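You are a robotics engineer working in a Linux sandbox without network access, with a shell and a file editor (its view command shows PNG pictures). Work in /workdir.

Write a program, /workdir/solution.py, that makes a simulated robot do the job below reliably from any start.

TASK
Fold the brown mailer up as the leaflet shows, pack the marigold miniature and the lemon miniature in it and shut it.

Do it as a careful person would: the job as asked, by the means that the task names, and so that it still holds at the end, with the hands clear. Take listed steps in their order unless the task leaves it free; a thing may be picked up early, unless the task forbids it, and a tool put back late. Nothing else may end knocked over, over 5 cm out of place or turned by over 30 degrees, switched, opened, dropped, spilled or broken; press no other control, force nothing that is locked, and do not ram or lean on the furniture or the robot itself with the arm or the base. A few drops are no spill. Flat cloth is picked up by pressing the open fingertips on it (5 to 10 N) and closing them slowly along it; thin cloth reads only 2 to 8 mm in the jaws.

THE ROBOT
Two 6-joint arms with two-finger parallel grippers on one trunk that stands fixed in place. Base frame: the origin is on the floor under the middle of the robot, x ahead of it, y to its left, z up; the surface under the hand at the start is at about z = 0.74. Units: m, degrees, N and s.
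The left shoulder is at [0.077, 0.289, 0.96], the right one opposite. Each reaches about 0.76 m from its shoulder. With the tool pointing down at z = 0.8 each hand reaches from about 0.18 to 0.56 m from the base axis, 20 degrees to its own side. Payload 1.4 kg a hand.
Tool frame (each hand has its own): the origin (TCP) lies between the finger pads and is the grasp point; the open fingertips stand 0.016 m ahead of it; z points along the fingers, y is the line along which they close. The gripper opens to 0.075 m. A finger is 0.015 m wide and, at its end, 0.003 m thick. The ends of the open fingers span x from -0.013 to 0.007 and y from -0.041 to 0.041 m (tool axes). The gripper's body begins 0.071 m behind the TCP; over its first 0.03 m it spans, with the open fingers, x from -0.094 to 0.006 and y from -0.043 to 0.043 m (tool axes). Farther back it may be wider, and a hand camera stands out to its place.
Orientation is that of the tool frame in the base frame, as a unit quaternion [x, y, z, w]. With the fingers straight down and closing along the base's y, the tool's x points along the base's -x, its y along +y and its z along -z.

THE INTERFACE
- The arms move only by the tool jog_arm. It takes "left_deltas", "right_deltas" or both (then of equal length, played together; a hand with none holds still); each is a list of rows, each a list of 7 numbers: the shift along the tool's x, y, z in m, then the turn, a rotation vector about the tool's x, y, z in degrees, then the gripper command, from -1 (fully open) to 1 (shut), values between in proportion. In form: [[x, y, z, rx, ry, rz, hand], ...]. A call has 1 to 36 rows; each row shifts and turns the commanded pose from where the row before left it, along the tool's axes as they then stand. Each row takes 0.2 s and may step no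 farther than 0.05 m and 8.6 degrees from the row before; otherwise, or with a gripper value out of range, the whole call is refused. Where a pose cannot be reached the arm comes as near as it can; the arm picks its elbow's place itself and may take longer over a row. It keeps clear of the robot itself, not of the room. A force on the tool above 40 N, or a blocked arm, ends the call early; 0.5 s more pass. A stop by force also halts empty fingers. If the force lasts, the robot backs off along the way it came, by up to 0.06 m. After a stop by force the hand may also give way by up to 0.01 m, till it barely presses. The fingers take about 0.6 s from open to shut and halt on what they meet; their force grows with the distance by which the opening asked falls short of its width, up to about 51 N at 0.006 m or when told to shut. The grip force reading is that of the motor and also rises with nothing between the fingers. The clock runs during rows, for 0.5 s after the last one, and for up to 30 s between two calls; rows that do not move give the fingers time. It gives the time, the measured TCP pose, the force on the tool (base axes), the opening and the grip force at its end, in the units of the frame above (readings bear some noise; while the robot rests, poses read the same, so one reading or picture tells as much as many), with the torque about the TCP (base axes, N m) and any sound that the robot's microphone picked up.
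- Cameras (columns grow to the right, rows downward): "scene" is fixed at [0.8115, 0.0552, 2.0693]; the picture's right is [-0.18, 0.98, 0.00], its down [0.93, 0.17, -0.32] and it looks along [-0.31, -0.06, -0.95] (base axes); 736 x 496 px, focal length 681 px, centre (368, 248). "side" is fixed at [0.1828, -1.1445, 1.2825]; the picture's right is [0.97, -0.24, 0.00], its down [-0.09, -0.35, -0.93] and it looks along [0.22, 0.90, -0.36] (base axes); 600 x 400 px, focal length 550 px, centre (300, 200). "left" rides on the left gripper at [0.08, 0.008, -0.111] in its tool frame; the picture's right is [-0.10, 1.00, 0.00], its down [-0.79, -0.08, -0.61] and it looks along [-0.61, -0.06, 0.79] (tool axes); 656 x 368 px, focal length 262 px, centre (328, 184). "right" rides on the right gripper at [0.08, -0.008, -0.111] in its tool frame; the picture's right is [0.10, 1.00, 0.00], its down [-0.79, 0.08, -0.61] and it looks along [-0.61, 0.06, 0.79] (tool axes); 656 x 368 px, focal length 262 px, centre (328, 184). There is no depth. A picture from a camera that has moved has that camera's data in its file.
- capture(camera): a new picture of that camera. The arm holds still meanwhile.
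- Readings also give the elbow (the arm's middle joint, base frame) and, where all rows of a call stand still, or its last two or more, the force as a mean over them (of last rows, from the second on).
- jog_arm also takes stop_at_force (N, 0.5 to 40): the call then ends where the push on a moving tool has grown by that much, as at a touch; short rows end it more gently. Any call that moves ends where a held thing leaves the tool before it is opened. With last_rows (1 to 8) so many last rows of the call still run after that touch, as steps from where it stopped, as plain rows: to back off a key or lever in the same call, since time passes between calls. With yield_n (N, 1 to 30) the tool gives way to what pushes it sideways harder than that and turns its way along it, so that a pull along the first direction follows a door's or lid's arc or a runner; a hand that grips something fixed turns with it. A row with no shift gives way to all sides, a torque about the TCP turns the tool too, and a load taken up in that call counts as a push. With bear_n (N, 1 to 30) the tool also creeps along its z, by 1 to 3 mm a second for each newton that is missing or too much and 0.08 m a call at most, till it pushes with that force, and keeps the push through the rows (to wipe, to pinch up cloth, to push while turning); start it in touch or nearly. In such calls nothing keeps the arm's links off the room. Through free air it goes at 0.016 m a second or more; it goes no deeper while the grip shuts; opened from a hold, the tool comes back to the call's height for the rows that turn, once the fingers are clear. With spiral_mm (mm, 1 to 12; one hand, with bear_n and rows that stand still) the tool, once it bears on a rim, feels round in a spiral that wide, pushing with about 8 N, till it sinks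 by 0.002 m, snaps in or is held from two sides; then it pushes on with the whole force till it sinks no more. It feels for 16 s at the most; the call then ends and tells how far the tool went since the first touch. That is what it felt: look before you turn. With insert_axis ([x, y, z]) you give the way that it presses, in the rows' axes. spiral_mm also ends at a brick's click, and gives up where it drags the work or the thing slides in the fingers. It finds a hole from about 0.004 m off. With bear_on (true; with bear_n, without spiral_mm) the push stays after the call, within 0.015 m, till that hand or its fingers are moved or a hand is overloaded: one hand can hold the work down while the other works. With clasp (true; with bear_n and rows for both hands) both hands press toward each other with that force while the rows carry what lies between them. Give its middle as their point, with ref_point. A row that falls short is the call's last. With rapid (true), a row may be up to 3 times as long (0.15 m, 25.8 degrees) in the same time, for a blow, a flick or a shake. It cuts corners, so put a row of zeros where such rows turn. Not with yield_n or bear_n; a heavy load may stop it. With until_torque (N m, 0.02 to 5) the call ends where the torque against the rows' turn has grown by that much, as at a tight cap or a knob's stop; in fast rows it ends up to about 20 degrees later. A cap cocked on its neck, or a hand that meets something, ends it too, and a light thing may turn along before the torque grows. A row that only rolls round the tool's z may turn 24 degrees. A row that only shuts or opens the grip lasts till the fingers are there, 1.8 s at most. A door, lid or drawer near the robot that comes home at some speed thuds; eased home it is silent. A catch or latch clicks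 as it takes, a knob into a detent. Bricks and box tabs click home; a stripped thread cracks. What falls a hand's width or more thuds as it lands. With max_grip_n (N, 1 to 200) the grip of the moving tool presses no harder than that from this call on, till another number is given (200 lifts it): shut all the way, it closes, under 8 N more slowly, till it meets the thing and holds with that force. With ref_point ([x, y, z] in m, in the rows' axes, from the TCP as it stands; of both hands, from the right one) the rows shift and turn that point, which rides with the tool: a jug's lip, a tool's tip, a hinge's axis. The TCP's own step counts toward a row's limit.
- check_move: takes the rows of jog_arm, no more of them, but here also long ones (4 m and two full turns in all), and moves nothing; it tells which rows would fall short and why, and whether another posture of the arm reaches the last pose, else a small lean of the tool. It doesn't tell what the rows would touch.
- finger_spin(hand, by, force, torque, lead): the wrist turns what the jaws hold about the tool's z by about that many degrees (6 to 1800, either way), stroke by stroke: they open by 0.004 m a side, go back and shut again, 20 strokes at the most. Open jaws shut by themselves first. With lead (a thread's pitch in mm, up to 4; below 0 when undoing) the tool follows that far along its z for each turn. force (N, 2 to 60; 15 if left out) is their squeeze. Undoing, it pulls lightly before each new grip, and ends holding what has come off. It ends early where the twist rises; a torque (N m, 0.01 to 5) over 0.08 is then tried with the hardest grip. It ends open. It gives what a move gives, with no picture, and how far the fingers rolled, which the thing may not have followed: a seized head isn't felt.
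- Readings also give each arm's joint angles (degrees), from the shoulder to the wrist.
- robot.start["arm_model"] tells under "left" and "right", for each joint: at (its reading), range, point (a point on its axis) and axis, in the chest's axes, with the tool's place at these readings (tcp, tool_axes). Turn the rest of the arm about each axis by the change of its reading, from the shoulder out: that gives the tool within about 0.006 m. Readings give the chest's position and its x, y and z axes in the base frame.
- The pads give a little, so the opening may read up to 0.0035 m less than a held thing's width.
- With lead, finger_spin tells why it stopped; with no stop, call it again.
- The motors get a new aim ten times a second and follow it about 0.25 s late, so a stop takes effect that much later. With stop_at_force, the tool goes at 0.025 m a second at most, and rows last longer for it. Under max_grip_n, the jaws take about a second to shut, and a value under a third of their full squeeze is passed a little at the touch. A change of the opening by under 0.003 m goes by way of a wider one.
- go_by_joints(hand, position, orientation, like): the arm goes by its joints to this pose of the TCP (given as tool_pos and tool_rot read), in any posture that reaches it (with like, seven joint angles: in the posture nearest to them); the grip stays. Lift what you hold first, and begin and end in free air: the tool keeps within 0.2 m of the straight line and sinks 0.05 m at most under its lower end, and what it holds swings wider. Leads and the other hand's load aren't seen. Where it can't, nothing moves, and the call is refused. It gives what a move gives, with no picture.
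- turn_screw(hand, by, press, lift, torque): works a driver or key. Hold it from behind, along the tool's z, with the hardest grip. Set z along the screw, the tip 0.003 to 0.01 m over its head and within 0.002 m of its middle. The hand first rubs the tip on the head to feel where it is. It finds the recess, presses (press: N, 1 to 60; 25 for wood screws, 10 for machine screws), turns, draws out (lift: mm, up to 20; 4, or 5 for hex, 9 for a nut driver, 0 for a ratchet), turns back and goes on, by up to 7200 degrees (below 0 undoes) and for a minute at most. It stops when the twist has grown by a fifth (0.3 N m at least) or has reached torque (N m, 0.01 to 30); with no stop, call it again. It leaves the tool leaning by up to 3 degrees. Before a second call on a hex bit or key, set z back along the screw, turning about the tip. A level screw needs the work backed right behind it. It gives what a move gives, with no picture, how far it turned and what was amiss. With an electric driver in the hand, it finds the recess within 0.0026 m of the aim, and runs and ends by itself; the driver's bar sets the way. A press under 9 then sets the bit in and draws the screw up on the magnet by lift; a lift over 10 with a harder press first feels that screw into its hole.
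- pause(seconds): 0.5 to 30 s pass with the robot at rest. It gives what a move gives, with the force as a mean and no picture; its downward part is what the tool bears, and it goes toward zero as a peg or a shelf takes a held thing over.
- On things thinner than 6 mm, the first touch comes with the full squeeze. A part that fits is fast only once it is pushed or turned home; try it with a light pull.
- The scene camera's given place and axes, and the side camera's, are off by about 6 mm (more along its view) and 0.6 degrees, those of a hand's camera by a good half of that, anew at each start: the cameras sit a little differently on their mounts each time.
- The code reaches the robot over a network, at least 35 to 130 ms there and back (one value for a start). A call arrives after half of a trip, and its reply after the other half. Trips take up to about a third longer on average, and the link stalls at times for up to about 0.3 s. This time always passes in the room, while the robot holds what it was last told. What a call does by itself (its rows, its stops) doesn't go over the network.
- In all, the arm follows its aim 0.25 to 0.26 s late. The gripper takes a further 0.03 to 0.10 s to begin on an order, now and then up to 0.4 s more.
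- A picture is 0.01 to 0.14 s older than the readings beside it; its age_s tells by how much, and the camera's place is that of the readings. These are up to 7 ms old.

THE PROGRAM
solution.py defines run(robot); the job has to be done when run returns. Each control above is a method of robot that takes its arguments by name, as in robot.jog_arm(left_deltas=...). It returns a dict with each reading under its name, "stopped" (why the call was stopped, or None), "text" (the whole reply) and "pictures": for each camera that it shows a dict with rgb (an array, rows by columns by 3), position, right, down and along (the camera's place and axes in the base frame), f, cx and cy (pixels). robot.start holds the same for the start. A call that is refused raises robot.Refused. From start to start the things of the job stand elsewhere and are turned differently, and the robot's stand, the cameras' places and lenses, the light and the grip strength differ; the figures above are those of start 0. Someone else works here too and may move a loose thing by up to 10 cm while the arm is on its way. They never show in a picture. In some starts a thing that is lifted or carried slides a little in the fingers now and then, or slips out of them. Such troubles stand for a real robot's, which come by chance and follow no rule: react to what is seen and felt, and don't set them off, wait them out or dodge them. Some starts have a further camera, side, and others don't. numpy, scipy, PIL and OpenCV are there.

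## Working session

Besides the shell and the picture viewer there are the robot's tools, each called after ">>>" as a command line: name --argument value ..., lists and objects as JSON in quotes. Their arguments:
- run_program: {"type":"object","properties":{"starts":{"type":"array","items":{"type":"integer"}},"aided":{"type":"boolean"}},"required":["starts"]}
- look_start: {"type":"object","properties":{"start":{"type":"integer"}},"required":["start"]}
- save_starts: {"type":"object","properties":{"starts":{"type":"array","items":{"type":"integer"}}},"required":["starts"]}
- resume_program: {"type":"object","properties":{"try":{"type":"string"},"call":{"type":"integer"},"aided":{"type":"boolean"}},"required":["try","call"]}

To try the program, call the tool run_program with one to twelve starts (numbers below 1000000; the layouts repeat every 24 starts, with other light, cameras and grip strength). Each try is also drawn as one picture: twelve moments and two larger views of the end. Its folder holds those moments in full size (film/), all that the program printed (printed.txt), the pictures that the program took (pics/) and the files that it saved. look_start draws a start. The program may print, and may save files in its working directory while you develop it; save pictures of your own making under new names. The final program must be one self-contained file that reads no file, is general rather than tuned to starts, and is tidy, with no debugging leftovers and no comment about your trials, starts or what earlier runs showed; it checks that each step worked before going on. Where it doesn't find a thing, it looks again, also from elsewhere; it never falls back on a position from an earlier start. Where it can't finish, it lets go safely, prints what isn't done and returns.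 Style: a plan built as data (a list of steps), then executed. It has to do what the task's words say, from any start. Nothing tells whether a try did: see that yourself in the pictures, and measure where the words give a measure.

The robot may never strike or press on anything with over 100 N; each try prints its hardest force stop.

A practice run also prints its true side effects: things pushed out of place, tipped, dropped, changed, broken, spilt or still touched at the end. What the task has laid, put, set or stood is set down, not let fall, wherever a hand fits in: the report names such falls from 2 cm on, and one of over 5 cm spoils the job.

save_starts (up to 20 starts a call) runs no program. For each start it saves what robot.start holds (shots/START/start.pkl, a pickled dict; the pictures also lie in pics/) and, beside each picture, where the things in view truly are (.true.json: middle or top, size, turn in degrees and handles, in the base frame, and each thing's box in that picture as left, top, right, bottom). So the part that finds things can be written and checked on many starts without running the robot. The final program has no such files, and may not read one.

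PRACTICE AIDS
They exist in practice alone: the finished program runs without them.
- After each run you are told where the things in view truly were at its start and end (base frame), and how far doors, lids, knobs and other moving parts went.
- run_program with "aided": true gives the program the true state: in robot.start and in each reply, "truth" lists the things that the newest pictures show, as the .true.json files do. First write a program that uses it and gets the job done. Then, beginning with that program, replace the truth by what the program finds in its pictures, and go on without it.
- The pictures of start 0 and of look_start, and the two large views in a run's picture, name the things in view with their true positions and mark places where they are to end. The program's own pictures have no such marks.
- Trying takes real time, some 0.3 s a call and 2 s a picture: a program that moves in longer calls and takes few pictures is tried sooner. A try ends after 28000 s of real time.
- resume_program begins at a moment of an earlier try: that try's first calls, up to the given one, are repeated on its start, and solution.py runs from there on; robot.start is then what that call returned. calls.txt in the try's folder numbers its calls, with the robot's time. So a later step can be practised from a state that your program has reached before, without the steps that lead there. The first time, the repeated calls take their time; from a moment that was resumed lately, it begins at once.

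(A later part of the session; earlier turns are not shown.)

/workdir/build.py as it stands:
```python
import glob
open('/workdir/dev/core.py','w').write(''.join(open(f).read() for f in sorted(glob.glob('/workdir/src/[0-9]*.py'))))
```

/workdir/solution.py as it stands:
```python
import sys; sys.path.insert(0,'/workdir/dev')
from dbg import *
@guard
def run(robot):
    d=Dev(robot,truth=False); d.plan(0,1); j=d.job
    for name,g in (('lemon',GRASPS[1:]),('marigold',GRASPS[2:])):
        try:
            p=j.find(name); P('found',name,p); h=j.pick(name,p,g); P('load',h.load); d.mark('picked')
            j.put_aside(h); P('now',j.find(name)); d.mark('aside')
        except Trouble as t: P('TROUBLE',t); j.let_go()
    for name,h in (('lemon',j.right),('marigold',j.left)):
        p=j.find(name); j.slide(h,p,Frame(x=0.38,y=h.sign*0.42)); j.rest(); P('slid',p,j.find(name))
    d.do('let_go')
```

>>> run_program --starts '[102,8,11]' --aided true

```text
start 102: the program ran to its end; ended at 165 s after 115 calls; force stops 0; side effects: none; picture: runs/080_start102/film.png
truly, at the start (base frame, m): brown mailer middle [0.421, 0.023, 0.741], turned -48.0 degrees; marigold miniature middle [0.371, 0.352, 0.748], turned 119.0 degrees; brown mailer inside top [0.424, 0.026, 0.742], turned -48.0 degrees; lemon miniature middle [0.361, -0.411, 0.748], turned -116.0 degrees; brown mailer right front ear middle [0.436, -0.113, 0.741], turned to -0.0 degrees (shut 90.0, open 0.0); brown mailer front wall middle [0.361, -0.03, 0.741], turned to 0.0 degrees (shut 90.0, open 0.0); brown mailer left inner wall middle [0.304, 0.155, 0.741], turned to 0.0 degrees (shut 90.0, open 0.0); brown mailer left wall top middle [0.323, 0.133, 0.741], turned to 0.0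 degrees (shut 90.0, open 0.0); brown mailer left outer wall middle [0.342, 0.111, 0.741], turned to -0.0 degrees (shut 90.0, open 0.0); brown mailer left front ear middle [0.287, 0.054, 0.741], turned to -0.0 degrees (shut 90.0, open 0.0); brown mailer left back ear middle [0.406, 0.159, 0.741], turned to 0.0 degrees (shut 90.0, open 0.0); brown mailer right outer wall middle [0.499, -0.065, 0.741], turned to -0.0 degrees (shut 90.0, open 0.0); brown mailer right wall top middle [0.518, -0.087, 0.741], turned to 0.0 degrees (shut 90.0, open 0.0); brown mailer right inner wall middle [0.537, -0.109, 0.741], turned to 0.0 degrees (shut 90.0, open 0.0); brown mailer left lid wing middle [0.474, 0.207, 0.741], turned to 0.0 degrees (shut 90.0, open 0.0); brown mailer back wall middle [0.481, 0.076, 0.741], turned to -0.0 degrees (shut 90.0, open 0.0)
truly, at the end (base frame, m): brown mailer middle [0.421, 0.023, 0.741], turned -48.0 degrees; marigold miniature middle [0.388, 0.426, 0.748], turned 89.0 degrees; brown mailer inside top [0.424, 0.026, 0.742], turned -48.0 degrees; lemon miniature middle [0.396, -0.402, 0.748], turned -88.0 degrees; brown mailer left inner wall middle [0.304, 0.155, 0.741], turned to 0.0 degrees (shut 90.0, open 0.0); brown mailer left lid wing middle [0.474, 0.207, 0.741], turned to 0.0 degrees (shut 90.0, open 0.0); brown mailer left back ear middle [0.406, 0.159, 0.741], turned to 0.0 degrees (shut 90.0, open 0.0); brown mailer left wall top middle [0.323, 0.133, 0.741], turned to 0.0 degrees (shut 90.0, open 0.0); brown mailer left outer wall middle [0.342, 0.111, 0.741], turned to -0.0 degrees (shut 90.0, open 0.0); brown mailer right front ear middle [0.436, -0.113, 0.741], turned to -0.0 degrees (shut 90.0, open 0.0); brown mailer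 left front ear middle [0.287, 0.054, 0.741], turned to -0.0 degrees (shut 90.0, open 0.0); brown mailer lid middle [0.54, 0.129, 0.741], turned to -0.0 degrees (shut 90.0, open 0.0); brown mailer front wall middle [0.361, -0.03, 0.741], turned to 0.0 degrees (shut 90.0, open 0.0); brown mailer right inner wall middle [0.537, -0.109, 0.741], turned to 0.0 degrees (shut 90.0, open 0.0); brown mailer tuck flap middle [0.597, 0.179, 0.741], turned to -0.0 degrees (shut 90.0, open 0.0); brown mailer right wall top middle [0.518, -0.087, 0.741], turned to 0.0 degrees (shut 90.0, open 0.0)
truly, parts that move: brown mailer right front ear turns from 90 (shut) to 0 (open) degrees: -0 at the start, -0 to -0 on the way, -0 at the end; brown mailer front wall turns from 90 (shut) to 0 (open) degrees: 0 at the start, 0 to 0 on the way, 0 at the end; brown mailer left inner wall turns from 90 (shut) to 0 (open) degrees: 0 at the start, 0 to 0 on the way, 0 at the end; brown mailer left wall top turns from 90 (shut) to 0 (open) degrees: 0 at the start, 0 to 0 on the way, 0 at the end; brown mailer left outer wall turns from 90 (shut) to 0 (open) degrees: -0 at the start, -0 to -0 on the way, -0 at the end; brown mailer left front ear turns from 90 (shut) to 0 (open) degrees: -0 at the start, -0 to -0 on the way, -0 at the end; brown mailer left back ear turns from 90 (shut) to 0 (open) degrees: 0 at the start, 0 to 0 on the way, 0 at the end; brown mailer right outer wall turns from 90 (shut) to 0 (open) degrees: -0 at the start, -0 to -0 on the way, -0 at the end

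start 8: the program ran to its end; ended at 178 s after 114 calls; force stops 0; side effects: none; picture: runs/080_start8/film.png
truly, at the start (base frame, m): brown mailer middle [0.361, 0.083, 0.741], turned -81.0 degrees; marigold miniature middle [0.314, 0.395, 0.748], turned 54.0 degrees; brown mailer inside top [0.365, 0.084, 0.742], turned -81.0 degrees; lemon miniature middle [0.48, -0.251, 0.748], turned -134.0 degrees; brown mailer left wall top middle [0.338, 0.228, 0.741], turned to 0.0 degrees (shut 90.0, open 0.0); brown mailer left inner wall middle [0.333, 0.257, 0.741], turned to 0.0 degrees (shut 90.0, open 0.0); brown mailer left outer wall middle [0.342, 0.2, 0.741], turned to -0.0 degrees (shut 90.0, open 0.0); brown mailer left front ear middle [0.266, 0.181, 0.741], turned to -0.0 degrees (shut 90.0, open 0.0); brown mailer left back ear middle [0.421, 0.206, 0.741], turned to 0.0 degrees (shut 90.0, open 0.0); brown mailer front wall middle [0.282, 0.07, 0.741], turned to 0.0 degrees (shut 90.0, open 0.0); brown mailer back wall middle [0.441, 0.096, 0.741], turned to -0.0 degrees (shut 90.0, open 0.0); brown mailer left lid wing middle [0.504, 0.21, 0.741], turned to 0.0 degrees (shut 90.0, open 0.0); brown mailer lid middle [0.519, 0.109, 0.741], turned to -0.0 degrees (shut 90.0, open 0.0); brown mailer right front ear middle [0.302, -0.04, 0.741], turned to -0.0 degrees (shut 90.0, open 0.0); brown mailer right outer wall middle [0.38, -0.033, 0.741], turned to -0.0 degrees (shut 90.0, open 0.0); brown mailer right back ear middle [0.457, -0.014, 0.741], turned to 0.0 degrees (shut 90.0, open 0.0)
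truly, at the end (base frame, m): brown mailer middle [0.361, 0.083, 0.741], turned -81.0 degrees; marigold miniature middle [0.388, 0.415, 0.748], turned -90.0 degrees; brown mailer inside top [0.365, 0.084, 0.742], turned -81.0 degrees; lemon miniature middle [0.395, -0.414, 0.748], turned -87.0 degrees; brown mailer left inner wall middle [0.333, 0.257, 0.741], turned to 0.0 degrees (shut 90.0, open 0.0); brown mailer left wall top middle [0.338, 0.228, 0.741], turned to 0.0 degrees (shut 90.0, open 0.0); brown mailer left outer wall middle [0.342, 0.2, 0.741], turned to -0.0 degrees (shut 90.0, open 0.0); brown mailer left front ear middle [0.266, 0.181, 0.741], turned to -0.0 degrees (shut 90.0, open 0.0); brown mailer left back ear middle [0.421, 0.206, 0.741], turned to 0.0 degrees (shut 90.0, open 0.0); brown mailer left lid wing middle [0.504, 0.21, 0.741], turned to 0.0 degrees (shut 90.0, open 0.0); brown mailer front wall middle [0.282, 0.07, 0.741], turned to 0.0 degrees (shut 90.0, open 0.0); brown mailer right inner wall middle [0.39, -0.091, 0.741], turned to 0.0 degrees (shut 90.0, open 0.0); brown mailer back wall middle [0.441, 0.096, 0.741], turned to -0.0 degrees (shut 90.0, open 0.0); brown mailer right wall top middle [0.385, -0.062, 0.741], turned to 0.0 degrees (shut 90.0, open 0.0); brown mailer lid middle [0.519, 0.109, 0.741], turned to -0.0 degrees (shut 90.0, open 0.0); brown mailer right front ear middle [0.302, -0.04, 0.741], turned to -0.0 degrees (shut 90.0, open 0.0)
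truly, parts that move: brown mailer left wall top turns from 90 (shut) to 0 (open) degrees: 0 at the start, 0 to 0 on the way, 0 at the end; brown mailer left inner wall turns from 90 (shut) to 0 (open) degrees: 0 at the start, 0 to 0 on the way, 0 at the end; brown mailer left outer wall turns from 90 (shut) to 0 (open) degrees: -0 at the start, -0 to -0 on the way, -0 at the end; brown mailer left front ear turns from 90 (shut) to 0 (open) degrees: -0 at the start, -0 to -0 on the way, -0 at the end; brown mailer left back ear turns from 90 (shut) to 0 (open) degrees: 0 at the start, 0 to 0 on the way, 0 at the end; brown mailer front wall turns from 90 (shut) to 0 (open) degrees: 0 at the start, 0 to 0 on the way, 0 at the end; brown mailer back wall turns from 90 (shut) to 0 (open) degrees: -0 at the start, -0 to -0 on the way, -0 at the end; brown mailer left lid wing turns from 90 (shut) to 0 (open) degrees: 0 at the start, 0 to 0 on the way, 0 at the end

start 11: the program ran to its end; ended at 182 s after 119 calls; force stops 0; side effects: none; picture: runs/080_start11/film.png
truly, at the start (base frame, m): brown mailer middle [0.461, 0.082, 0.741], turned -88.0 degrees; marigold miniature middle [0.535, 0.353, 0.748], turned -55.0 degrees; brown mailer inside top [0.465, 0.082, 0.742], turned -88.0 degrees; lemon miniature middle [0.469, -0.236, 0.748], turned 50.0 degrees; brown mailer right front ear middle [0.387, -0.032, 0.741], turned to -0.0 degrees (shut 90.0, open 0.0); brown mailer right wall top middle [0.467, -0.065, 0.741], turned to 0.0 degrees (shut 90.0, open 0.0); brown mailer right inner wall middle [0.468, -0.094, 0.741], turned to 0.0 degrees (shut 90.0, open 0.0); brown mailer right outer wall middle [0.466, -0.036, 0.741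], turned to -0.0 degrees (shut 90.0, open 0.0); brown mailer front wall middle [0.381, 0.079, 0.741], turned to 0.0 degrees (shut 90.0, open 0.0); brown mailer right back ear middle [0.544, -0.026, 0.741], turned to 0.0 degrees (shut 90.0, open 0.0); brown mailer back wall middle [0.542, 0.085, 0.741], turned to -0.0 degrees (shut 90.0, open 0.0); brown mailer left front ear middle [0.378, 0.191, 0.741], turned to -0.0 degrees (shut 90.0, open 0.0); brown mailer left outer wall middle [0.457, 0.2, 0.741], turned to -0.0 degrees (shut 90.0, open 0.0); brown mailer right lid wing middle [0.626, -0.014, 0.741], turned to 0.0 degrees (shut 90.0, open 0.0); brown mailer left wall top middle [0.456, 0.229, 0.741], turned to 0.0 degrees (shut 90.0, open 0.0); brown mailer lid middle [0.621, 0.088, 0.741], turned to -0.0 degrees (shut 90.0, open 0.0)
truly, at the end (base frame, m): brown mailer middle [0.461, 0.082, 0.741], turned -88.0 degrees; marigold miniature middle [0.386, 0.423, 0.748], turned -92.0 degrees; brown mailer inside top [0.465, 0.082, 0.742], turned -88.0 degrees; lemon miniature middle [0.392, -0.397, 0.748], turned 91.0 degrees; brown mailer left inner wall middle [0.455, 0.258, 0.741], turned to 0.0 degrees (shut 90.0, open 0.0); brown mailer left front ear middle [0.378, 0.191, 0.741], turned to -0.0 degrees (shut 90.0, open 0.0); brown mailer left wall top middle [0.456, 0.229, 0.741], turned to 0.0 degrees (shut 90.0, open 0.0); brown mailer left outer wall middle [0.457, 0.2, 0.741], turned to -0.0 degrees (shut 90.0, open 0.0); brown mailer left back ear middle [0.536, 0.197, 0.741], turned to 0.0 degrees (shut 90.0, open 0.0); brown mailer front wall middle [0.381, 0.079, 0.741], turned to 0.0 degrees (shut 90.0, open 0.0); brown mailer right inner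 wall middle [0.468, -0.094, 0.741], turned to 0.0 degrees (shut 90.0, open 0.0); brown mailer right wall top middle [0.467, -0.065, 0.741], turned to 0.0 degrees (shut 90.0, open 0.0); brown mailer right front ear middle [0.387, -0.032, 0.741], turned to -0.0 degrees (shut 90.0, open 0.0); brown mailer left lid wing middle [0.619, 0.191, 0.741], turned to 0.0 degrees (shut 90.0, open 0.0)
truly, parts that move: brown mailer right front ear turns from 90 (shut) to 0 (open) degrees: -0 at the start, -0 to -0 on the way, -0 at the end; brown mailer right wall top turns from 90 (shut) to 0 (open) degrees: 0 at the start, 0 to 0 on the way, 0 at the end; brown mailer right inner wall turns from 90 (shut) to 0 (open) degrees: 0 at the start, 0 to 0 on the way, 0 at the end; brown mailer right outer wall turns from 90 (shut) to 0 (open) degrees: -0 at the start, -0 to -0 on the way, -0 at the end; brown mailer front wall turns from 90 (shut) to 0 (open) degrees: 0 at the start, 0 to 0 on the way, 0 at the end; brown mailer right back ear turns from 90 (shut) to 0 (open) degrees: 0 at the start, 0 to 0 on the way, 0 at the end; brown mailer back wall turns from 90 (shut) to 0 (open) degrees: -0 at the start, -0 to -0 on the way, -0 at the end; brown mailer left front ear turns from 90 (shut) to 0 (open) degrees: -0 at the start, -0 to -0 on the way, -0 at the end
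```

```bash
cd /workdir; for s in 102 8 11; do echo "--- $s"; sed -n '/== \[44\]/,$p' runs/080_start$s/out.txt | grep -v "^\[.*rest" | cut -c1-230 | sed 's/np.float64//g' | grep -E "==|found|load|now|slid|TROUBLE|STOP|CRASH|>>" ; done
```

```text
--- 102
== [44] 0 calibrate_all  (0.412 0.015 -49)  m(-280 192 8 y168 t0) l(285 -320 8 y-67 t0) real 108s
found lemon {'x': (0.35400000000000026), 'y': (-0.41699999999999976), 'yaw': (-118.5)}
load At(u=0, v=-3, z=(0.6677652161951451), lean=(0, -16, -90), gap=0, jaw=0, push=(0, 0, 0))
== [60] picked (0.412 0.015 -49)  m(-278 183 8 y167 t0) l(282 -336 31 y-68 t0) real 131s
now {'x': (0.44900000000000034), 'y': (-0.3609999999999997), 'yaw': (-88.5)}
== [72] aside (0.412 0.015 -49)  m(-278 183 8 y167 t0) l(304 -226 8 y-41 t0) real 151s
found marigold {'x': (0.36400000000000027), 'y': (0.3430000000000009), 'yaw': (118.5)}
load At(u=0, v=-3, z=(0.35423450052944516), lean=(0, 0, -90), gap=0, jaw=0, push=(0, 0, 0))
== [85] picked (0.412 0.015 -49)  m(-279 185 33 y167 t0) l(304 -226 8 y-41 t0) real 168s
now {'x': (0.45400000000000035), 'y': (0.39900000000000097), 'yaw': (88.5)}
== [96] aside (0.412 0.015 -49) ro=-3 rt=8 m(-259 288 8 y137 t0) l(304 -226 8 y-41 t0) real 184s
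[98 134s] slide:  r(307 -222 28.7) F(-0 0 2)
[99 139s] slide:  r(304 -299 11.9) F(4 5 0)
[100 141s] slide:  r(306 -298 60.7) F(0 -0 -2)
slid {'x': (0.44900000000000034), 'y': (-0.3609999999999997), 'yaw': (-88.5)} {'x': (0.3880000000000003), 'y': (-0.40899999999999975), 'yaw': (-87.0)}
[104 146s] slide:  l(260 284 28.2) F(1 1 2)
[105 152s] slide:  l(324 243 12.3) F(-4 6 3)
[106 154s] slide:  l(321 244 59.1) F(-1 0 -3)
slid {'x': (0.45400000000000035), 'y': (0.39900000000000097), 'yaw': (88.5)} {'x': (0.3810000000000003), 'y': (0.417000000000001), 'yaw': (88.5)}
== [115] let_go (0.412 0.015 -49)  m(-322 245 8 y137 t0) l(299 -303 8 y-40 t0) real 231s
--- 8
== [44] 0 calibrate_all  (0.365 0.091 -81)  m(-308 -3 8 y135 t0) l(356 60 8 y-53 t0) real 106s
found lemon {'x': (0.4820000000000004), 'y': (-0.2429999999999996), 'yaw': (-135.0)}
load At(u=0, v=-3, z=(2.7697523575382172), lean=(0, -16, -90), gap=0, jaw=0, push=(0, 0, 0))
== [56] picked (0.365 0.091 -81)  m(-316 2 8 y135 t0) l(348 66 30 y-54 t0) real 127s
now {'x': (0.45300000000000035), 'y': (-0.3639999999999997), 'yaw': (-87.0)}
== [68] aside (0.365 0.091 -81)  m(-316 2 8 y135 t0) l(465 19 8 y-7 t0) real 149s
found marigold {'x': (0.31900000000000023), 'y': (0.40200000000000086), 'yaw': (54.0)}
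load At(u=0, v=-3, z=(1.936661341734271), lean=(0, 0, -90), gap=0, jaw=0, push=(0, 0, 0))
== [85] picked (0.365 0.091 -81)  m(-378 23 30 y125 t0) l(465 19 8 y-7 t0) real 178s
now {'x': (0.45600000000000035), 'y': (0.441000000000001), 'yaw': (-91.5)}
== [95] aside (0.365 0.091 -81)  m(-332 144 8 y-9 t0) l(465 19 8 y-7 t0) real 200s
[97 146s] slide:  r(465 15 30.4) F(1 -1 3)
[98 151s] slide:  r(495 -47 13.0) F(-2 8 7)
[99 153s] slide:  r(493 -46 60.8) F(-0 1 -3)
slid {'x': (0.45300000000000035), 'y': (-0.3639999999999997), 'yaw': (-87.0)} {'x': (0.3970000000000003), 'y': (-0.40399999999999975), 'yaw': (-87.0)}
[103 159s] slide:  l(330 143 29.2) F(0 -1 3)
[104 164s] slide:  l(323 79 13.8) F(0 7 10)
[105 167s] slide:  l(323 83 60.9) F(1 1 -4)
slid {'x': (0.45600000000000035), 'y': (0.441000000000001), 'yaw': (-90.0)} {'x': (0.3930000000000003), 'y': (0.423000000000001), 'yaw': (-90.0)}
== [114] let_go (0.365 0.091 -81)  m(-324 79 8 y-9 t0) l(496 -44 8 y-6 t0) real 250s
--- 11
== [44] 0 calibrate_all  (0.460 0.079 -87)  m(-270 89 8 y32 t0) l(315 -6 8 y137 t0) real 106s
found lemon {'x': (0.47100000000000036), 'y': (-0.2379999999999996), 'yaw': (51.0)}
load At(u=0, v=-3, z=(0.4229667182010539), lean=(0, -16, -90), gap=0, jaw=0, push=(0, 0, 0))
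== [57] picked (0.460 0.079 -87)  m(-268 83 8 y33 t0) l(317 -1 33 y138 t0) real 127s
now {'x': (0.45800000000000035), 'y': (-0.3579999999999997), 'yaw': (91.5)}
== [68] aside (0.460 0.079 -87)  m(-268 83 8 y33 t0) l(436 -22 8 y179 t0) real 146s
found marigold {'x': (0.5300000000000005), 'y': (0.3500000000000009), 'yaw': (-54.0)}
[70 109s] slide<reach_for:  l(267 82 27.9) F(0 -12 1)
[71 115s] slide<reach_for:  l(280 10 14.6) F(-1 8 8)
[72 117s] slide<reach_for:  l(282 10 62.7) F(-0 1 -3)
load At(u=0, v=-3, z=(3.064884497581602), lean=(0, 0, -90), gap=0, jaw=0, push=(0, 0, 0))
== [85] picked (0.460 0.079 -87)  m(-280 13 28 y33 t0) l(436 -22 8 y179 t0) real 177s
now {'x': (0.45400000000000035), 'y': (0.436000000000001), 'yaw': (-91.5)}
== [95] aside (0.460 0.079 -87)  m(-359 12 8 y-3 t0) l(436 -22 8 y179 t0) real 196s
[97 147s] slide:  r(439 -23 27.4) F(-1 -0 2)
[98 152s] slide:  r(480 -88 12.8) F(1 6 -1)
[99 155s] slide:  r(478 -89 62.2) F(-0 1 -4)
slid {'x': (0.45800000000000035), 'y': (-0.3579999999999997), 'yaw': (91.5)} {'x': (0.3920000000000003), 'y': (-0.40499999999999975), 'yaw': (90.0)}
[108 163s] slide:  l(357 14 28.0) F(0 0 1)
[109 168s] slide:  l(342 -63 15.8) F(0 7 6)
[110 171s] slide:  l(341 -63 65.7) F(0 2 -3)
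slid {'x': (0.45400000000000035), 'y': (0.436000000000001), 'yaw': (-91.5)} {'x': (0.3800000000000003), 'y': (0.417000000000001), 'yaw': (-91.5)}
== [119] let_go (0.460 0.079 -87)  m(-343 -63 8 y-4 t0) l(476 -86 8 y179 t0) real 252s
```

```bash
cd /workdir; python build.py; cp dev/core.py solution.py; cp solution.py /tmp/solution_081.py; rm -rf /tmp/src_081; cp -r src /tmp/src_081; grep -n "graspable\|open(\|pickle\|truth" solution.py; python -c "import solution; print(len(solution.PLAN))"; diff /tmp/solution_078.py solution.py | head -120
```

```text
17
1341c1341,1342
< GRASP = At(0, -3, 0, (0, -32, -90), 75)
---
> GRASP = At(0, -3, 0, (0, -32, -90), 75)    # the one that fits into the tray
> GRASPS = (GRASP, GRASP._replace(lean=(0, -16, -90)), GRASP._replace(lean=(0, 0, -90)))
1377,1380c1378,1381
<     def graspable(self, hand, place):
<         """The miniature's frame, turned so that the hand best reaches it from its -v end; None if it cannot."""
<         def ease(frame):
<             pose = hand.pose_at(GRASP, frame)
---
>     def choose_grasp(self, hand, place, grasps):
>         """The first grasp that there is reach and room for, and the miniature's frame with -v at the end to come from."""
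>         def ease(grasp, frame):
>             pose = hand.pose_at(grasp, frame)
1383c1384
<             return min(hand.margin(pose), hand.margin(hand.pose_at(GRASP._replace(z=60), frame)), 4 + 500 * room)
---
>             return min(hand.margin(pose), hand.margin(hand.pose_at(grasp._replace(z=60), frame)), 4 + 500 * room)
1385,1386c1386,1390
<         best = max((Frame(place, yaw=place["yaw"] + turn) for turn in (0, 180)), key=ease)
<         return best if ease(best) > 4 else None
---
>         for grasp in grasps:
>             frame = max((Frame(place, yaw=place["yaw"] + turn) for turn in (0, 180)), key=lambda frame: ease(grasp, frame))
>             if ease(grasp, frame) > 4:
>                 return grasp, frame
>         return None, None
1394c1398
<         hand.go(hand.upright(start), hand.upright(start, -5 * UP), hand.upright(start + shift, 2 * unit(shift) - 5 * UP), step=CREEP)
---
>         hand.go(hand.upright(start), hand.upright(start, -10 * UP), hand.upright(start + shift, 4 * unit(shift) - 10 * UP), step=CREEP)
1397c1401
<     def reach_for(self, name, place):
---
>     def reach_for(self, name, place, grasps):
1401,1403c1405,1407
<             frame = self.graspable(hand, place)
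<             if frame:
<                 hand.go(*(hand.pose_at(GRASP._replace(z=z), frame) for z in (90, 60)), step=FAST)
---
>             grasp, frame = self.choose_grasp(hand, place, grasps)
>             if grasp:
>                 hand.go(*(hand.pose_at(grasp._replace(z=z), frame) for z in (90, 60)), step=FAST)
1407c1411
<                     return hand, Frame(seen, yaw=frame["yaw"] + wrap(seen["yaw"] - place["yaw"]))
---
>                     return hand, grasp, Frame(seen, yaw=frame["yaw"] + wrap(seen["yaw"] - place["yaw"]))
1416c1420
<     def pick(self, name, place):
---
>     def pick(self, name, place, grasps=GRASPS):
1418c1422
<         hand, frame = self.reach_for(name, place)
---
>         hand, grasp, frame = self.reach_for(name, place, grasps)
1420,1421c1424,1425
<             hand.go(GRASP._replace(z=28))
<             hold = GRASP._replace(z=hand.feel(*GRASP[:2], GRASP.lean, GRASP.gap) + 2)
---
>             hand.go(grasp._replace(z=28))
>             hold = grasp._replace(z=hand.feel(grasp.u, grasp.v, grasp.lean, grasp.gap) + 2)
1445,1447c1449,1453
<         spots = [(x, hand.sign * y) for y in (0.36, 0.4, 0.44, 0.48) for x in (0.45, 0.49, 0.53)]
<         x, y = max(spots, key=lambda spot: min(self.room_at(*spot), 0.12))
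<         with hand.working_in(Frame(x=x, y=y, yaw=-90)):
---
>         def merit(spot):
>             return hand.margin(hand.pose_at(hand.load._replace(z=80), spot)) > 10, min(self.room_at(spot["x"], spot["y"]), 0.12)
> 
>         spots = [Frame(x=x, y=hand.sign * y, yaw=-90) for y in (0.36, 0.4, 0.44, 0.48) for x in (0.45, 0.49, 0.53)]
>         with hand.working_in(max(spots, key=merit)):
1484a1491,1493
>             if hand.load.lean != GRASP.lean:
>                 self.put_aside(hand)
>                 hand = self.pick(name, self.find(name), [GRASP])
```

>>> run_program --starts '[120,122,123,125,126,129,130,132,133,136,138,139]'

```text
start 120: the program ran to its end; ended at 1012 s after 604 calls; force stops 0; side effects: none; picture: runs/081_start120/film.png
truly, at the start (base frame, m): brown mailer middle [0.407, 0.022, 0.741], turned -76.0 degrees; marigold miniature middle [0.483, 0.322, 0.748], turned -43.0 degrees; brown mailer inside top [0.411, 0.023, 0.742], turned -76.0 degrees; lemon miniature middle [0.482, -0.346, 0.748], turned 129.0 degrees; brown mailer left inner wall middle [0.365, 0.193, 0.741], turned to 0.0 degrees (shut 90.0, open 0.0); brown mailer left wall top middle [0.372, 0.165, 0.741], turned to 0.0 degrees (shut 90.0, open 0.0); brown mailer left outer wall middle [0.379, 0.136, 0.741], turned to -0.0 degrees (shut 90.0, open 0.0); brown mailer right front ear middle [0.358, -0.106, 0.741], turned to -0.0 degrees (shut 90.0, open 0.0); brown mailer left front ear middle [0.304, 0.111, 0.741], turned to -0.0 degrees (shut 90.0, open 0.0); brown mailer left back ear middle [0.457, 0.149, 0.741], turned to 0.0 degrees (shut 90.0, open 0.0); brown mailer right outer wall middle [0.436, -0.093, 0.741], turned to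 -0.0 degrees (shut 90.0, open 0.0); brown mailer right wall top middle [0.443, -0.121, 0.741], turned to 0.0 degrees (shut 90.0, open 0.0); brown mailer front wall middle [0.329, 0.002, 0.741], turned to 0.0 degrees (shut 90.0, open 0.0); brown mailer right inner wall middle [0.45, -0.149, 0.741], turned to 0.0 degrees (shut 90.0, open 0.0); brown mailer left lid wing middle [0.539, 0.16, 0.741], turned to 0.0 degrees (shut 90.0, open 0.0); brown mailer back wall middle [0.485, 0.041, 0.741], turned to -0.0 degrees (shut 90.0, open 0.0)
truly, at the end (base frame, m): brown mailer middle [0.405, 0.008, 0.741], turned -84.0 degrees; brown mailer left wall top middle [0.395, 0.096, 0.795], turned to 88.7 degrees (shut 90.0, open 0.0); brown mailer left front ear middle [0.363, 0.092, 0.768], turned to 89.4 degrees (shut 90.0, open 0.0); brown mailer left outer wall middle [0.395, 0.098, 0.768], turned to 89.5 degrees (shut 90.0, open 0.0); brown mailer left inner wall middle [0.395, 0.093, 0.769], turned to 91.2 degrees (shut 90.0, open 0.0); brown mailer left lid wing middle [0.4, 0.091, 0.773], turned to 88.5 degrees (shut 90.0, open 0.0); brown mailer right wall top middle [0.414, -0.081, 0.795], turned to 89.1 degrees (shut 90.0, open 0.0); brown mailer right front ear middle [0.382, -0.084, 0.768], turned to 89.4 degrees (shut 90.0, open 0.0); brown mailer right outer wall middle [0.414, -0.083, 0.768], turned to 89.4 degrees (shut 90.0, open 0.0); brown mailer right inner wall middle [0.414, -0.078, 0.769], turned to 90.2 degrees (shut 90.0, open 0.0); brown mailer right lid wing middle [0.418, -0.074, 0.773], turned to 88.9 degrees (shut 90.0, open 0.0); brown mailer lid middle [0.41, 0.008, 0.793], turned to 97.0 degrees (shut 90.0, open 0.0)
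truly, parts that move: brown mailer left inner wall turns from 90 (shut) to 0 (open) degrees: 0 at the start, 0 to 107.9 on the way, 91.2 at the end; brown mailer left wall top turns from 90 (shut) to 0 (open) degrees: 0 at the start, -0.9 to 100.3 on the way, 88.7 at the end; brown mailer left outer wall turns from 90 (shut) to 0 (open) degrees: -0 at the start, -0.4 to 90.6 on the way, 89.5 at the end; brown mailer right front ear turns from 90 (shut) to 0 (open) degrees: -0 at the start, -17.6 to 151.4 on the way, 89.4 at the end; brown mailer left front ear turns from 90 (shut) to 0 (open) degrees: -0 at the start, -17.6 to 145.5 on the way, 89.4 at the end; brown mailer left back ear turns from 90 (shut) to 0 (open) degrees: 0 at the start, -4.2 to 157.1 on the way, 89.4 at the end; brown mailer right outer wall turns from 90 (shut) to 0 (open) degrees: -0 at the start, -0.7 to 90.5 on the way, 89.4 at the end; brown mailer right wall top turns from 90 (shut) to 0 (open) degrees: 0 at the start, 0 to 99.6 on the way, 89.1 at the end

start 122: the program ran to its end; ended at 1026 s after 608 calls; force stops 0; side effects: none; picture: runs/081_start122/film.png
truly, at the start (base frame, m): brown mailer middle [0.476, 0.084, 0.741], turned -109.0 degrees; marigold miniature middle [0.52, 0.394, 0.748], turned 122.0 degrees; brown mailer inside top [0.48, 0.082, 0.742], turned -109.0 degrees; lemon miniature middle [0.527, -0.284, 0.748], turned -139.0 degrees; brown mailer right inner wall middle [0.419, -0.083, 0.741], turned to 0.0 degrees (shut 90.0, open 0.0); brown mailer right wall top middle [0.429, -0.056, 0.741], turned to 0.0 degrees (shut 90.0, open 0.0); brown mailer right front ear middle [0.366, 0.004, 0.741], turned to -0.0 degrees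 (shut 90.0, open 0.0); brown mailer right outer wall middle [0.438, -0.028, 0.741], turned to -0.0 degrees (shut 90.0, open 0.0); brown mailer right back ear middle [0.515, -0.048, 0.741], turned to 0.0 degrees (shut 90.0, open 0.0); brown mailer front wall middle [0.401, 0.11, 0.741], turned to 0.0 degrees (shut 90.0, open 0.0); brown mailer right lid wing middle [0.596, -0.066, 0.741], turned to 0.0 degrees (shut 90.0, open 0.0); brown mailer back wall middle [0.553, 0.058, 0.741], turned to -0.0 degrees (shut 90.0, open 0.0); brown mailer lid middle [0.628, 0.032, 0.741], turned to -0.0 degrees (shut 90.0, open 0.0); brown mailer left front ear middle [0.438, 0.215, 0.741], turned to -0.0 degrees (shut 90.0, open 0.0); brown mailer left outer wall middle [0.515, 0.195, 0.741], turned to -0.0 degrees (shut 90.0, open 0.0); brown mailer left back ear middle [0.587, 0.164, 0.741], turned to 0.0 degrees (shut 90.0, open 0.0)
truly, at the end (base frame, m): brown mailer left wall top middle [0.389, 0.092, 0.795], turned to 87.6 degrees (shut 90.0, open 0.0); brown mailer right wall top middle [0.41, -0.084, 0.795], turned to 88.4 degrees (shut 90.0, open 0.0); brown mailer right front ear middle [0.377, -0.088, 0.768], turned to 89.4 degrees (shut 90.0, open 0.0); brown mailer left front ear middle [0.357, 0.088, 0.768], turned to 89.4 degrees (shut 90.0, open 0.0); brown mailer left outer wall middle [0.389, 0.094, 0.768], turned to 89.5 degrees (shut 90.0, open 0.0); brown mailer right outer wall middle [0.41, -0.087, 0.768], turned to 89.4 degrees (shut 90.0, open 0.0); brown mailer left inner wall middle [0.39, 0.09, 0.769], turned to 92.4 degrees (shut 90.0, open 0.0); brown mailer left lid wing middle [0.396, 0.087, 0.773], turned to 88.1 degrees (shut 90.0, open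 0.0); brown mailer right inner wall middle [0.409, -0.081, 0.769], turned to 90.8 degrees (shut 90.0, open 0.0); brown mailer right lid wing middle [0.415, -0.078, 0.773], turned to 88.9 degrees (shut 90.0, open 0.0); brown mailer front wall middle [0.344, -0.003, 0.768], turned to 84.7 degrees (shut 90.0, open 0.0); brown mailer tuck flap middle [0.351, -0.002, 0.767], turned to 80.4 degrees (shut 90.0, open 0.0)
truly, parts that move: brown mailer right inner wall turns from 90 (shut) to 0 (open) degrees: 0 at the start, -0.2 to 107.4 on the way, 90.8 at the end; brown mailer right wall top turns from 90 (shut) to 0 (open) degrees: 0 at the start, -0.3 to 96.7 on the way, 88.4 at the end; brown mailer right front ear turns from 90 (shut) to 0 (open) degrees: -0 at the start, -18.3 to 146.6 on the way, 89.4 at the end; brown mailer right outer wall turns from 90 (shut) to 0 (open) degrees: -0 at the start, -0.1 to 90.7 on the way, 89.4 at the end; brown mailer right back ear turns from 90 (shut) to 0 (open) degrees: 0 at the start, -7.9 to 152.1 on the way, 89.4 at the end; brown mailer front wall turns from 90 (shut) to 0 (open) degrees: 0 at the start, 0 to 149.1 on the way, 84.7 at the end; brown mailer right lid wing turns from 90 (shut) to 0 (open) degrees: 0 at the start, 0 to 170.2 on the way, 88.9 at the end; brown mailer back wall turns from 90 (shut) to 0 (open) degrees: -0 at the start, -0.2 to 143.6 on the way, 84 at the end

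start 123: the program ran to its end; ended at 1012 s after 634 calls; force stops 0; side effects: none; picture: runs/081_start123/film.png
truly, at the start (base frame, m): brown mailer middle [0.482, -0.013, 0.741], turned 46.0 degrees; marigold miniature middle [0.438, 0.36, 0.748], turned -165.0 degrees; brown mailer inside top [0.479, -0.011, 0.742], turned 46.0 degrees; lemon miniature middle [0.501, -0.237, 0.748], turned -95.0 degrees; brown mailer tuck flap middle [0.312, 0.15, 0.741], turned to -0.0 degrees (shut 90.0, open 0.0); brown mailer lid middle [0.367, 0.097, 0.741], turned to -0.0 degrees (shut 90.0, open 0.0); brown mailer left lid wing middle [0.295, 0.025, 0.741], turned to 0.0 degrees (shut 90.0, open 0.0); brown mailer right lid wing middle [0.437, 0.173, 0.741], turned to 0.0 degrees (shut 90.0, open 0.0); brown mailer back wall middle [0.424, 0.043, 0.741], turned to -0.0 degrees (shut 90.0, open 0.0); brown mailer left back ear middle [0.348, -0.039, 0.741], turned to 0.0 degrees (shut 90.0, open 0.0); brown mailer right back ear middle [0.503, 0.122, 0.741], turned to 0.0 degrees (shut 90.0, open 0.0); brown mailer left outer wall middle [0.401, -0.098, 0.741], turned to -0.0 degrees (shut 90.0, open 0.0); brown mailer left wall top middle [0.38, -0.12, 0.741], turned to 0.0 degrees (shut 90.0, open 0.0); brown mailer right outer wall middle [0.564, 0.072, 0.741], turned to -0.0 degrees (shut 90.0, open 0.0); brown mailer left inner wall middle [0.36, -0.14, 0.741], turned to 0.0 degrees (shut 90.0, open 0.0); brown mailer right wall top middle [0.584, 0.093, 0.741], turned to 0.0 degrees (shut 90.0, open 0.0)
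truly, at the end (base frame, m): brown mailer middle [0.407, -0.023, 0.741], turned -81.0 degrees; brown mailer right wall top middle [0.421, -0.111, 0.795], turned to 87.5 degrees (shut 90.0, open 0.0); brown mailer right front ear middle [0.389, -0.116, 0.768], turned to 89.4 degrees (shut 90.0, open 0.0); brown mailer left wall top middle [0.394, 0.065, 0.795], turned to 87.8 degrees (shut 90.0, open 0.0); brown mailer right outer wall middle [0.422, -0.113, 0.768], turned to 89.4 degrees (shut 90.0, open 0.0); brown mailer right inner wall middle [0.421, -0.108, 0.769], turned to 91.7 degrees (shut 90.0, open 0.0); brown mailer left front ear middle [0.362, 0.059, 0.768], turned to 89.4 degrees (shut 90.0, open 0.0); brown mailer left outer wall middle [0.393, 0.067, 0.768], turned to 89.5 degrees (shut 90.0, open 0.0); brown mailer right lid wing middle [0.426, -0.104, 0.773], turned to 88.9 degrees (shut 90.0, open 0.0); brown mailer left inner wall middle [0.394, 0.062, 0.769], turned to 92.1 degrees (shut 90.0, open 0.0); brown mailer left lid wing middle [0.4, 0.06, 0.773], turned to 88.5 degrees (shut 90.0, open 0.0); brown mailer front wall middle [0.352, -0.032, 0.768], turned to 85.2 degrees (shut 90.0, open 0.0); brown mailer tuck flap middle [0.36, -0.031, 0.767], turned to 80.4 degrees (shut 90.0, open 0.0); brown mailer lid middle [0.414, -0.022, 0.793], turned to 98.3 degrees (shut 90.0, open 0.0)
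truly, parts that move: brown mailer tuck flap turns from 90 (shut) to 0 (open) degrees: -0 at the start, -1.7 to 102.8 on the way, 80.4 at the end; brown mailer lid turns from 90 (shut) to 0 (open) degrees: -0 at the start, -15.8 to 98.3 on the way, 98.3 at the end; brown mailer left lid wing turns from 90 (shut) to 0 (open) degrees: 0 at the start, 0 to 166.3 on the way, 88.5 at the end; brown mailer right lid wing turns from 90 (shut) to 0 (open) degrees: 0 at the start, 0 to 166.4 on the way, 88.9 at the end; brown mailer back wall turns from 90 (shut) to 0 (open) degrees: -0 at the start, -0.1 to 142.7 on the way, 84 at the end; brown mailer left back ear turns from 90 (shut) to 0 (open) degrees: 0 at the start, -3.7 to 152.2 on the way, 89.4 at the end; brown mailer right back ear turns from 90 (shut) to 0 (open) degrees: 0 at the start, -3.8 to 153.6 on the way, 89.4 at the end; brown mailer left outer wall turns from 90 (shut) to 0 (open) degrees: -0 at the start, -0.4 to 90.5 on the way, 89.5 at the end
Trouble in trying to move the lemon miniature out of the way: the jaws do not hold the miniature

start 125: the program ran to its end; ended at 967 s after 580 calls; force stops 0; side effects: none; picture: runs/081_start125/film.png
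truly, at the start (base frame, m): brown mailer middle [0.448, 0.084, 0.741], turned -106.0 degrees; marigold miniature middle [0.582, 0.341, 0.748], turned -8.0 degrees; brown mailer inside top [0.452, 0.083, 0.742], turned -106.0 degrees; lemon miniature middle [0.504, -0.31, 0.748], turned -82.0 degrees; brown mailer left front ear middle [0.404, 0.214, 0.741], turned to -0.0 degrees (shut 90.0, open 0.0); brown mailer left inner wall middle [0.498, 0.253, 0.741], turned to 0.0 degrees (shut 90.0, open 0.0); brown mailer left wall top middle [0.49, 0.225, 0.741], turned to 0.0 degrees (shut 90.0, open 0.0); brown mailer left outer wall middle [0.481, 0.197, 0.741], turned to -0.0 degrees (shut 90.0, open 0.0)
truly, at the end (base frame, m): brown mailer middle [0.388, -0.008, 0.741], turned -85.0 degrees; brown mailer right wall top middle [0.396, -0.096, 0.795], turned to 87.5 degrees (shut 90.0, open 0.0); brown mailer right front ear middle [0.364, -0.099, 0.768], turned to 89.4 degrees (shut 90.0, open 0.0); brown mailer right outer wall middle [0.396, -0.098, 0.768], turned to 89.4 degrees (shut 90.0, open 0.0); brown mailer right inner wall middle [0.396, -0.093, 0.769], turned to 91.7 degrees (shut 90.0, open 0.0); brown mailer left wall top middle [0.379, 0.081, 0.795], turned to 87.6 degrees (shut 90.0, open 0.0); brown mailer right lid wing middle [0.401, -0.09, 0.773], turned to 88.9 degrees (shut 90.0, open 0.0); brown mailer left front ear middle [0.347, 0.077, 0.768], turned to 89.4 degrees (shut 90.0, open 0.0); brown mailer left outer wall middle [0.379, 0.083, 0.768], turned to 89.5 degrees (shut 90.0, open 0.0); brown mailer left inner wall middle [0.379, 0.078, 0.769], turned to 92.4 degrees (shut 90.0, open 0.0); brown mailer left lid wing middle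 [0.386, 0.076, 0.773], turned to 88.0 degrees (shut 90.0, open 0.0); brown mailer front wall middle [0.332, -0.013, 0.768], turned to 85.4 degrees (shut 90.0, open 0.0); brown mailer tuck flap middle [0.339, -0.012, 0.767], turned to 80.4 degrees (shut 90.0, open 0.0); brown mailer lid middle [0.394, -0.007, 0.793], turned to 98.2 degrees (shut 90.0, open 0.0)
truly, parts that move: brown mailer left front ear turns from 90 (shut) to 0 (open) degrees: -0 at the start, -13.1 to 148.3 on the way, 89.4 at the end; brown mailer left inner wall turns from 90 (shut) to 0 (open) degrees: 0 at the start, 0 to 107.8 on the way, 92.4 at the end; brown mailer left wall top turns from 90 (shut) to 0 (open) degrees: 0 at the start, -0.6 to 101.4 on the way, 87.6 at the end; brown mailer left outer wall turns from 90 (shut) to 0 (open) degrees: -0 at the start, -0.9 to 90.6 on the way, 89.5 at the end; brown mailer front wall turns from 90 (shut) to 0 (open) degrees: 0 at the start, 0 to 147.3 on the way, 85.4 at the end; brown mailer right inner wall turns from 90 (shut) to 0 (open) degrees: 0 at the start, 0 to 107.6 on the way, 91.7 at the end; brown mailer left back ear turns from 90 (shut) to 0 (open) degrees: 0 at the start, -3.3 to 151.5 on the way, 89.4 at the end; brown mailer right wall top turns from 90 (shut) to 0 (open) degrees: 0 at the start, -0.3 to 98.4 on the way, 87.5 at the end

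start 126: the program ran to its end; ended at 1169 s after 672 calls; force stops 0; side effects: none; picture: runs/081_start126/film.png
truly, at the start (base frame, m): brown mailer middle [0.421, 0.023, 0.741], turned -48.0 degrees; marigold miniature middle [0.371, 0.352, 0.748], turned 119.0 degrees; brown mailer inside top [0.424, 0.026, 0.742], turned -48.0 degrees; lemon miniature middle [0.361, -0.411, 0.748], turned -116.0 degrees; brown mailer left inner wall middle [0.304, 0.155, 0.741], turned to 0.0 degrees (shut 90.0, open 0.0); brown mailer left wall top middle [0.323, 0.133, 0.741], turned to 0.0 degrees (shut 90.0, open 0.0); brown mailer left back ear middle [0.406, 0.159, 0.741], turned to 0.0 degrees (shut 90.0, open 0.0); brown mailer left outer wall middle [0.342, 0.111, 0.741], turned to -0.0 degrees (shut 90.0, open 0.0); brown mailer left lid wing middle [0.474, 0.207, 0.741], turned to 0.0 degrees (shut 90.0, open 0.0); brown mailer front wall middle [0.361, -0.03, 0.741], turned to 0.0 degrees (shut 90.0, open 0.0); brown mailer left front ear middle [0.287, 0.054, 0.741], turned to -0.0 degrees (shut 90.0, open 0.0); brown mailer right front ear middle [0.436, -0.113, 0.741], turned to -0.0 degrees (shut 90.0, open 0.0); brown mailer back wall middle [0.481, 0.077, 0.741], turned to -0.0 degrees (shut 90.0, open 0.0); brown mailer lid middle [0.54, 0.129, 0.741], turned to -0.0 degrees (shut 90.0, open 0.0); brown mailer right outer wall middle [0.499, -0.065, 0.741], turned to -0.0 degrees (shut 90.0, open 0.0); brown mailer right wall top middle [0.518, -0.087, 0.741], turned to 0.0 degrees (shut 90.0, open 0.0)
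truly, at the end (base frame, m): brown mailer right wall top middle [0.352, -0.102, 0.795], turned to 87.7 degrees (shut 90.0, open 0.0); brown mailer right front ear middle [0.321, -0.107, 0.768], turned to 89.4 degrees (shut 90.0, open 0.0); brown mailer right outer wall middle [0.353, -0.104, 0.768], turned to 89.5 degrees (shut 90.0, open 0.0); brown mailer right inner wall middle [0.352, -0.099, 0.769], turned to 92.1 degrees (shut 90.0, open 0.0); brown mailer right lid wing middle [0.355, -0.095, 0.773], turned to 88.3 degrees (shut 90.0, open 0.0); brown mailer left wall top middle [0.32, 0.073, 0.795], turned to 86.4 degrees (shut 90.0, open 0.0); brown mailer left outer wall middle [0.319, 0.075, 0.768], turned to 89.5 degrees (shut 90.0, open 0.0); brown mailer left inner wall middle [0.32, 0.07, 0.769], turned to 93.2 degrees (shut 90.0, open 0.0); brown mailer left lid wing middle [0.324, 0.068, 0.773], turned to 88.5 degrees (shut 90.0, open 0.0); brown mailer front wall middle [0.282, -0.025, 0.768], turned to 86.0 degrees (shut 90.0, open 0.0); brown mailer tuck flap middle [0.287, -0.024, 0.767], turned to 83.3 degrees (shut 90.0, open 0.0); brown mailer lid middle [0.34, -0.014, 0.793], turned to 95.7 degrees (shut 90.0, open 0.0)
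truly, parts that move: brown mailer left inner wall turns from 90 (shut) to 0 (open) degrees: 0 at the start, -0.5 to 106.9 on the way, 93.2 at the end; brown mailer left wall top turns from 90 (shut) to 0 (open) degrees: 0 at the start, -1.1 to 102.1 on the way, 86.4 at the end; brown mailer left back ear turns from 90 (shut) to 0 (open) degrees: 0 at the start, -4.3 to 150.9 on the way, 89.4 at the end; brown mailer left outer wall turns from 90 (shut) to 0 (open) degrees: -0 at the start, -0.7 to 90.6 on the way, 89.5 at the end; brown mailer left lid wing turns from 90 (shut) to 0 (open) degrees: 0 at the start, -0.5 to 170.5 on the way, 88.5 at the end; brown mailer front wall turns from 90 (shut) to 0 (open) degrees: 0 at the start, -1.6 to 147.8 on the way, 86 at the end; brown mailer left front ear turns from 90 (shut) to 0 (open) degrees: -0 at the start, -14.1 to 150.9 on the way, 89.4 at the end; brown mailer right front ear turns from 90 (shut) to 0 (open) degrees: -0 at the start, -14.1 to 143.4 on the way, 89.4 at the end
Trouble in trying to fold the tuck flap: a pose was out of reach
Trouble in trying to shut the lid: the lid crease stands at 21 degrees

start 129: the program ran to its end; ended at 1054 s after 651 calls; force stops 0; side effects: none; picture: runs/081_start129/film.png
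truly, at the start (base frame, m): brown mailer middle [0.346, 0.111, 0.741], turned -70.0 degrees; marigold miniature middle [0.361, 0.378, 0.748], turned -159.0 degrees; brown mailer inside top [0.35, 0.113, 0.742], turned -70.0 degrees; lemon miniature middle [0.484, -0.134, 0.748], turned -76.0 degrees; brown mailer left wall top middle [0.296, 0.25, 0.741], turned to 0.0 degrees (shut 90.0, open 0.0); brown mailer left inner wall middle [0.286, 0.277, 0.741], turned to 0.0 degrees (shut 90.0, open 0.0); brown mailer left outer wall middle [0.306, 0.222, 0.741], turned to -0.0 degrees (shut 90.0, open 0.0); brown mailer left back ear middle [0.382, 0.243, 0.741], turned to 0.0 degrees (shut 90.0, open 0.0); brown mailer left front ear middle [0.234, 0.19, 0.741], turned to -0.0 degrees (shut 90.0, open 0.0); brown mailer left lid wing middle [0.463, 0.263, 0.741], turned to 0.0 degrees (shut 90.0, open 0.0); brown mailer back wall middle [0.422, 0.139, 0.741], turned to -0.0 degrees (shut 90.0, open 0.0); brown mailer front wall middle [0.27, 0.084, 0.741], turned to 0.0 degrees (shut 90.0, open 0.0); brown mailer lid middle [0.496, 0.166, 0.741], turned to -0.0 degrees (shut 90.0, open 0.0); brown mailer right outer wall middle [0.386, 0.0, 0.741], turned to -0.0 degrees (shut 90.0, open 0.0); brown mailer tuck flap middle [0.568, 0.191, 0.741], turned to -0.0 degrees (shut 90.0, open 0.0); brown mailer right back ear middle [0.458, 0.033, 0.741], turned to 0.0 degrees (shut 90.0, open 0.0)
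truly, at the end (base frame, m): brown mailer middle [0.405, 0.001, 0.741], turned -81.0 degrees; brown mailer left wall top middle [0.391, 0.088, 0.795], turned to 86.4 degrees (shut 90.0, open 0.0); brown mailer left front ear middle [0.359, 0.083, 0.769], turned to 89.4 degrees (shut 90.0, open 0.0); brown mailer left outer wall middle [0.391, 0.091, 0.768], turned to 89.5 degrees (shut 90.0, open 0.0); brown mailer left inner wall middle [0.392, 0.086, 0.769], turned to 93.2 degrees (shut 90.0, open 0.0); brown mailer right wall top middle [0.418, -0.087, 0.795], turned to 86.7 degrees (shut 90.0, open 0.0); brown mailer left lid wing middle [0.398, 0.084, 0.773], turned to 88.5 degrees (shut 90.0, open 0.0); brown mailer right front ear middle [0.386, -0.092, 0.769], turned to 89.4 degrees (shut 90.0, open 0.0); brown mailer right outer wall middle [0.419, -0.089, 0.768], turned to 89.4 degrees (shut 90.0, open 0.0); brown mailer right inner wall middle [0.418, -0.084, 0.769], turned to 92.5 degrees (shut 90.0, open 0.0); brown mailer right lid wing middle [0.423, -0.08, 0.773], turned to 88.9 degrees (shut 90.0, open 0.0); brown mailer lid middle [0.412, 0.002, 0.793], turned to 98.3 degrees (shut 90.0, open 0.0)
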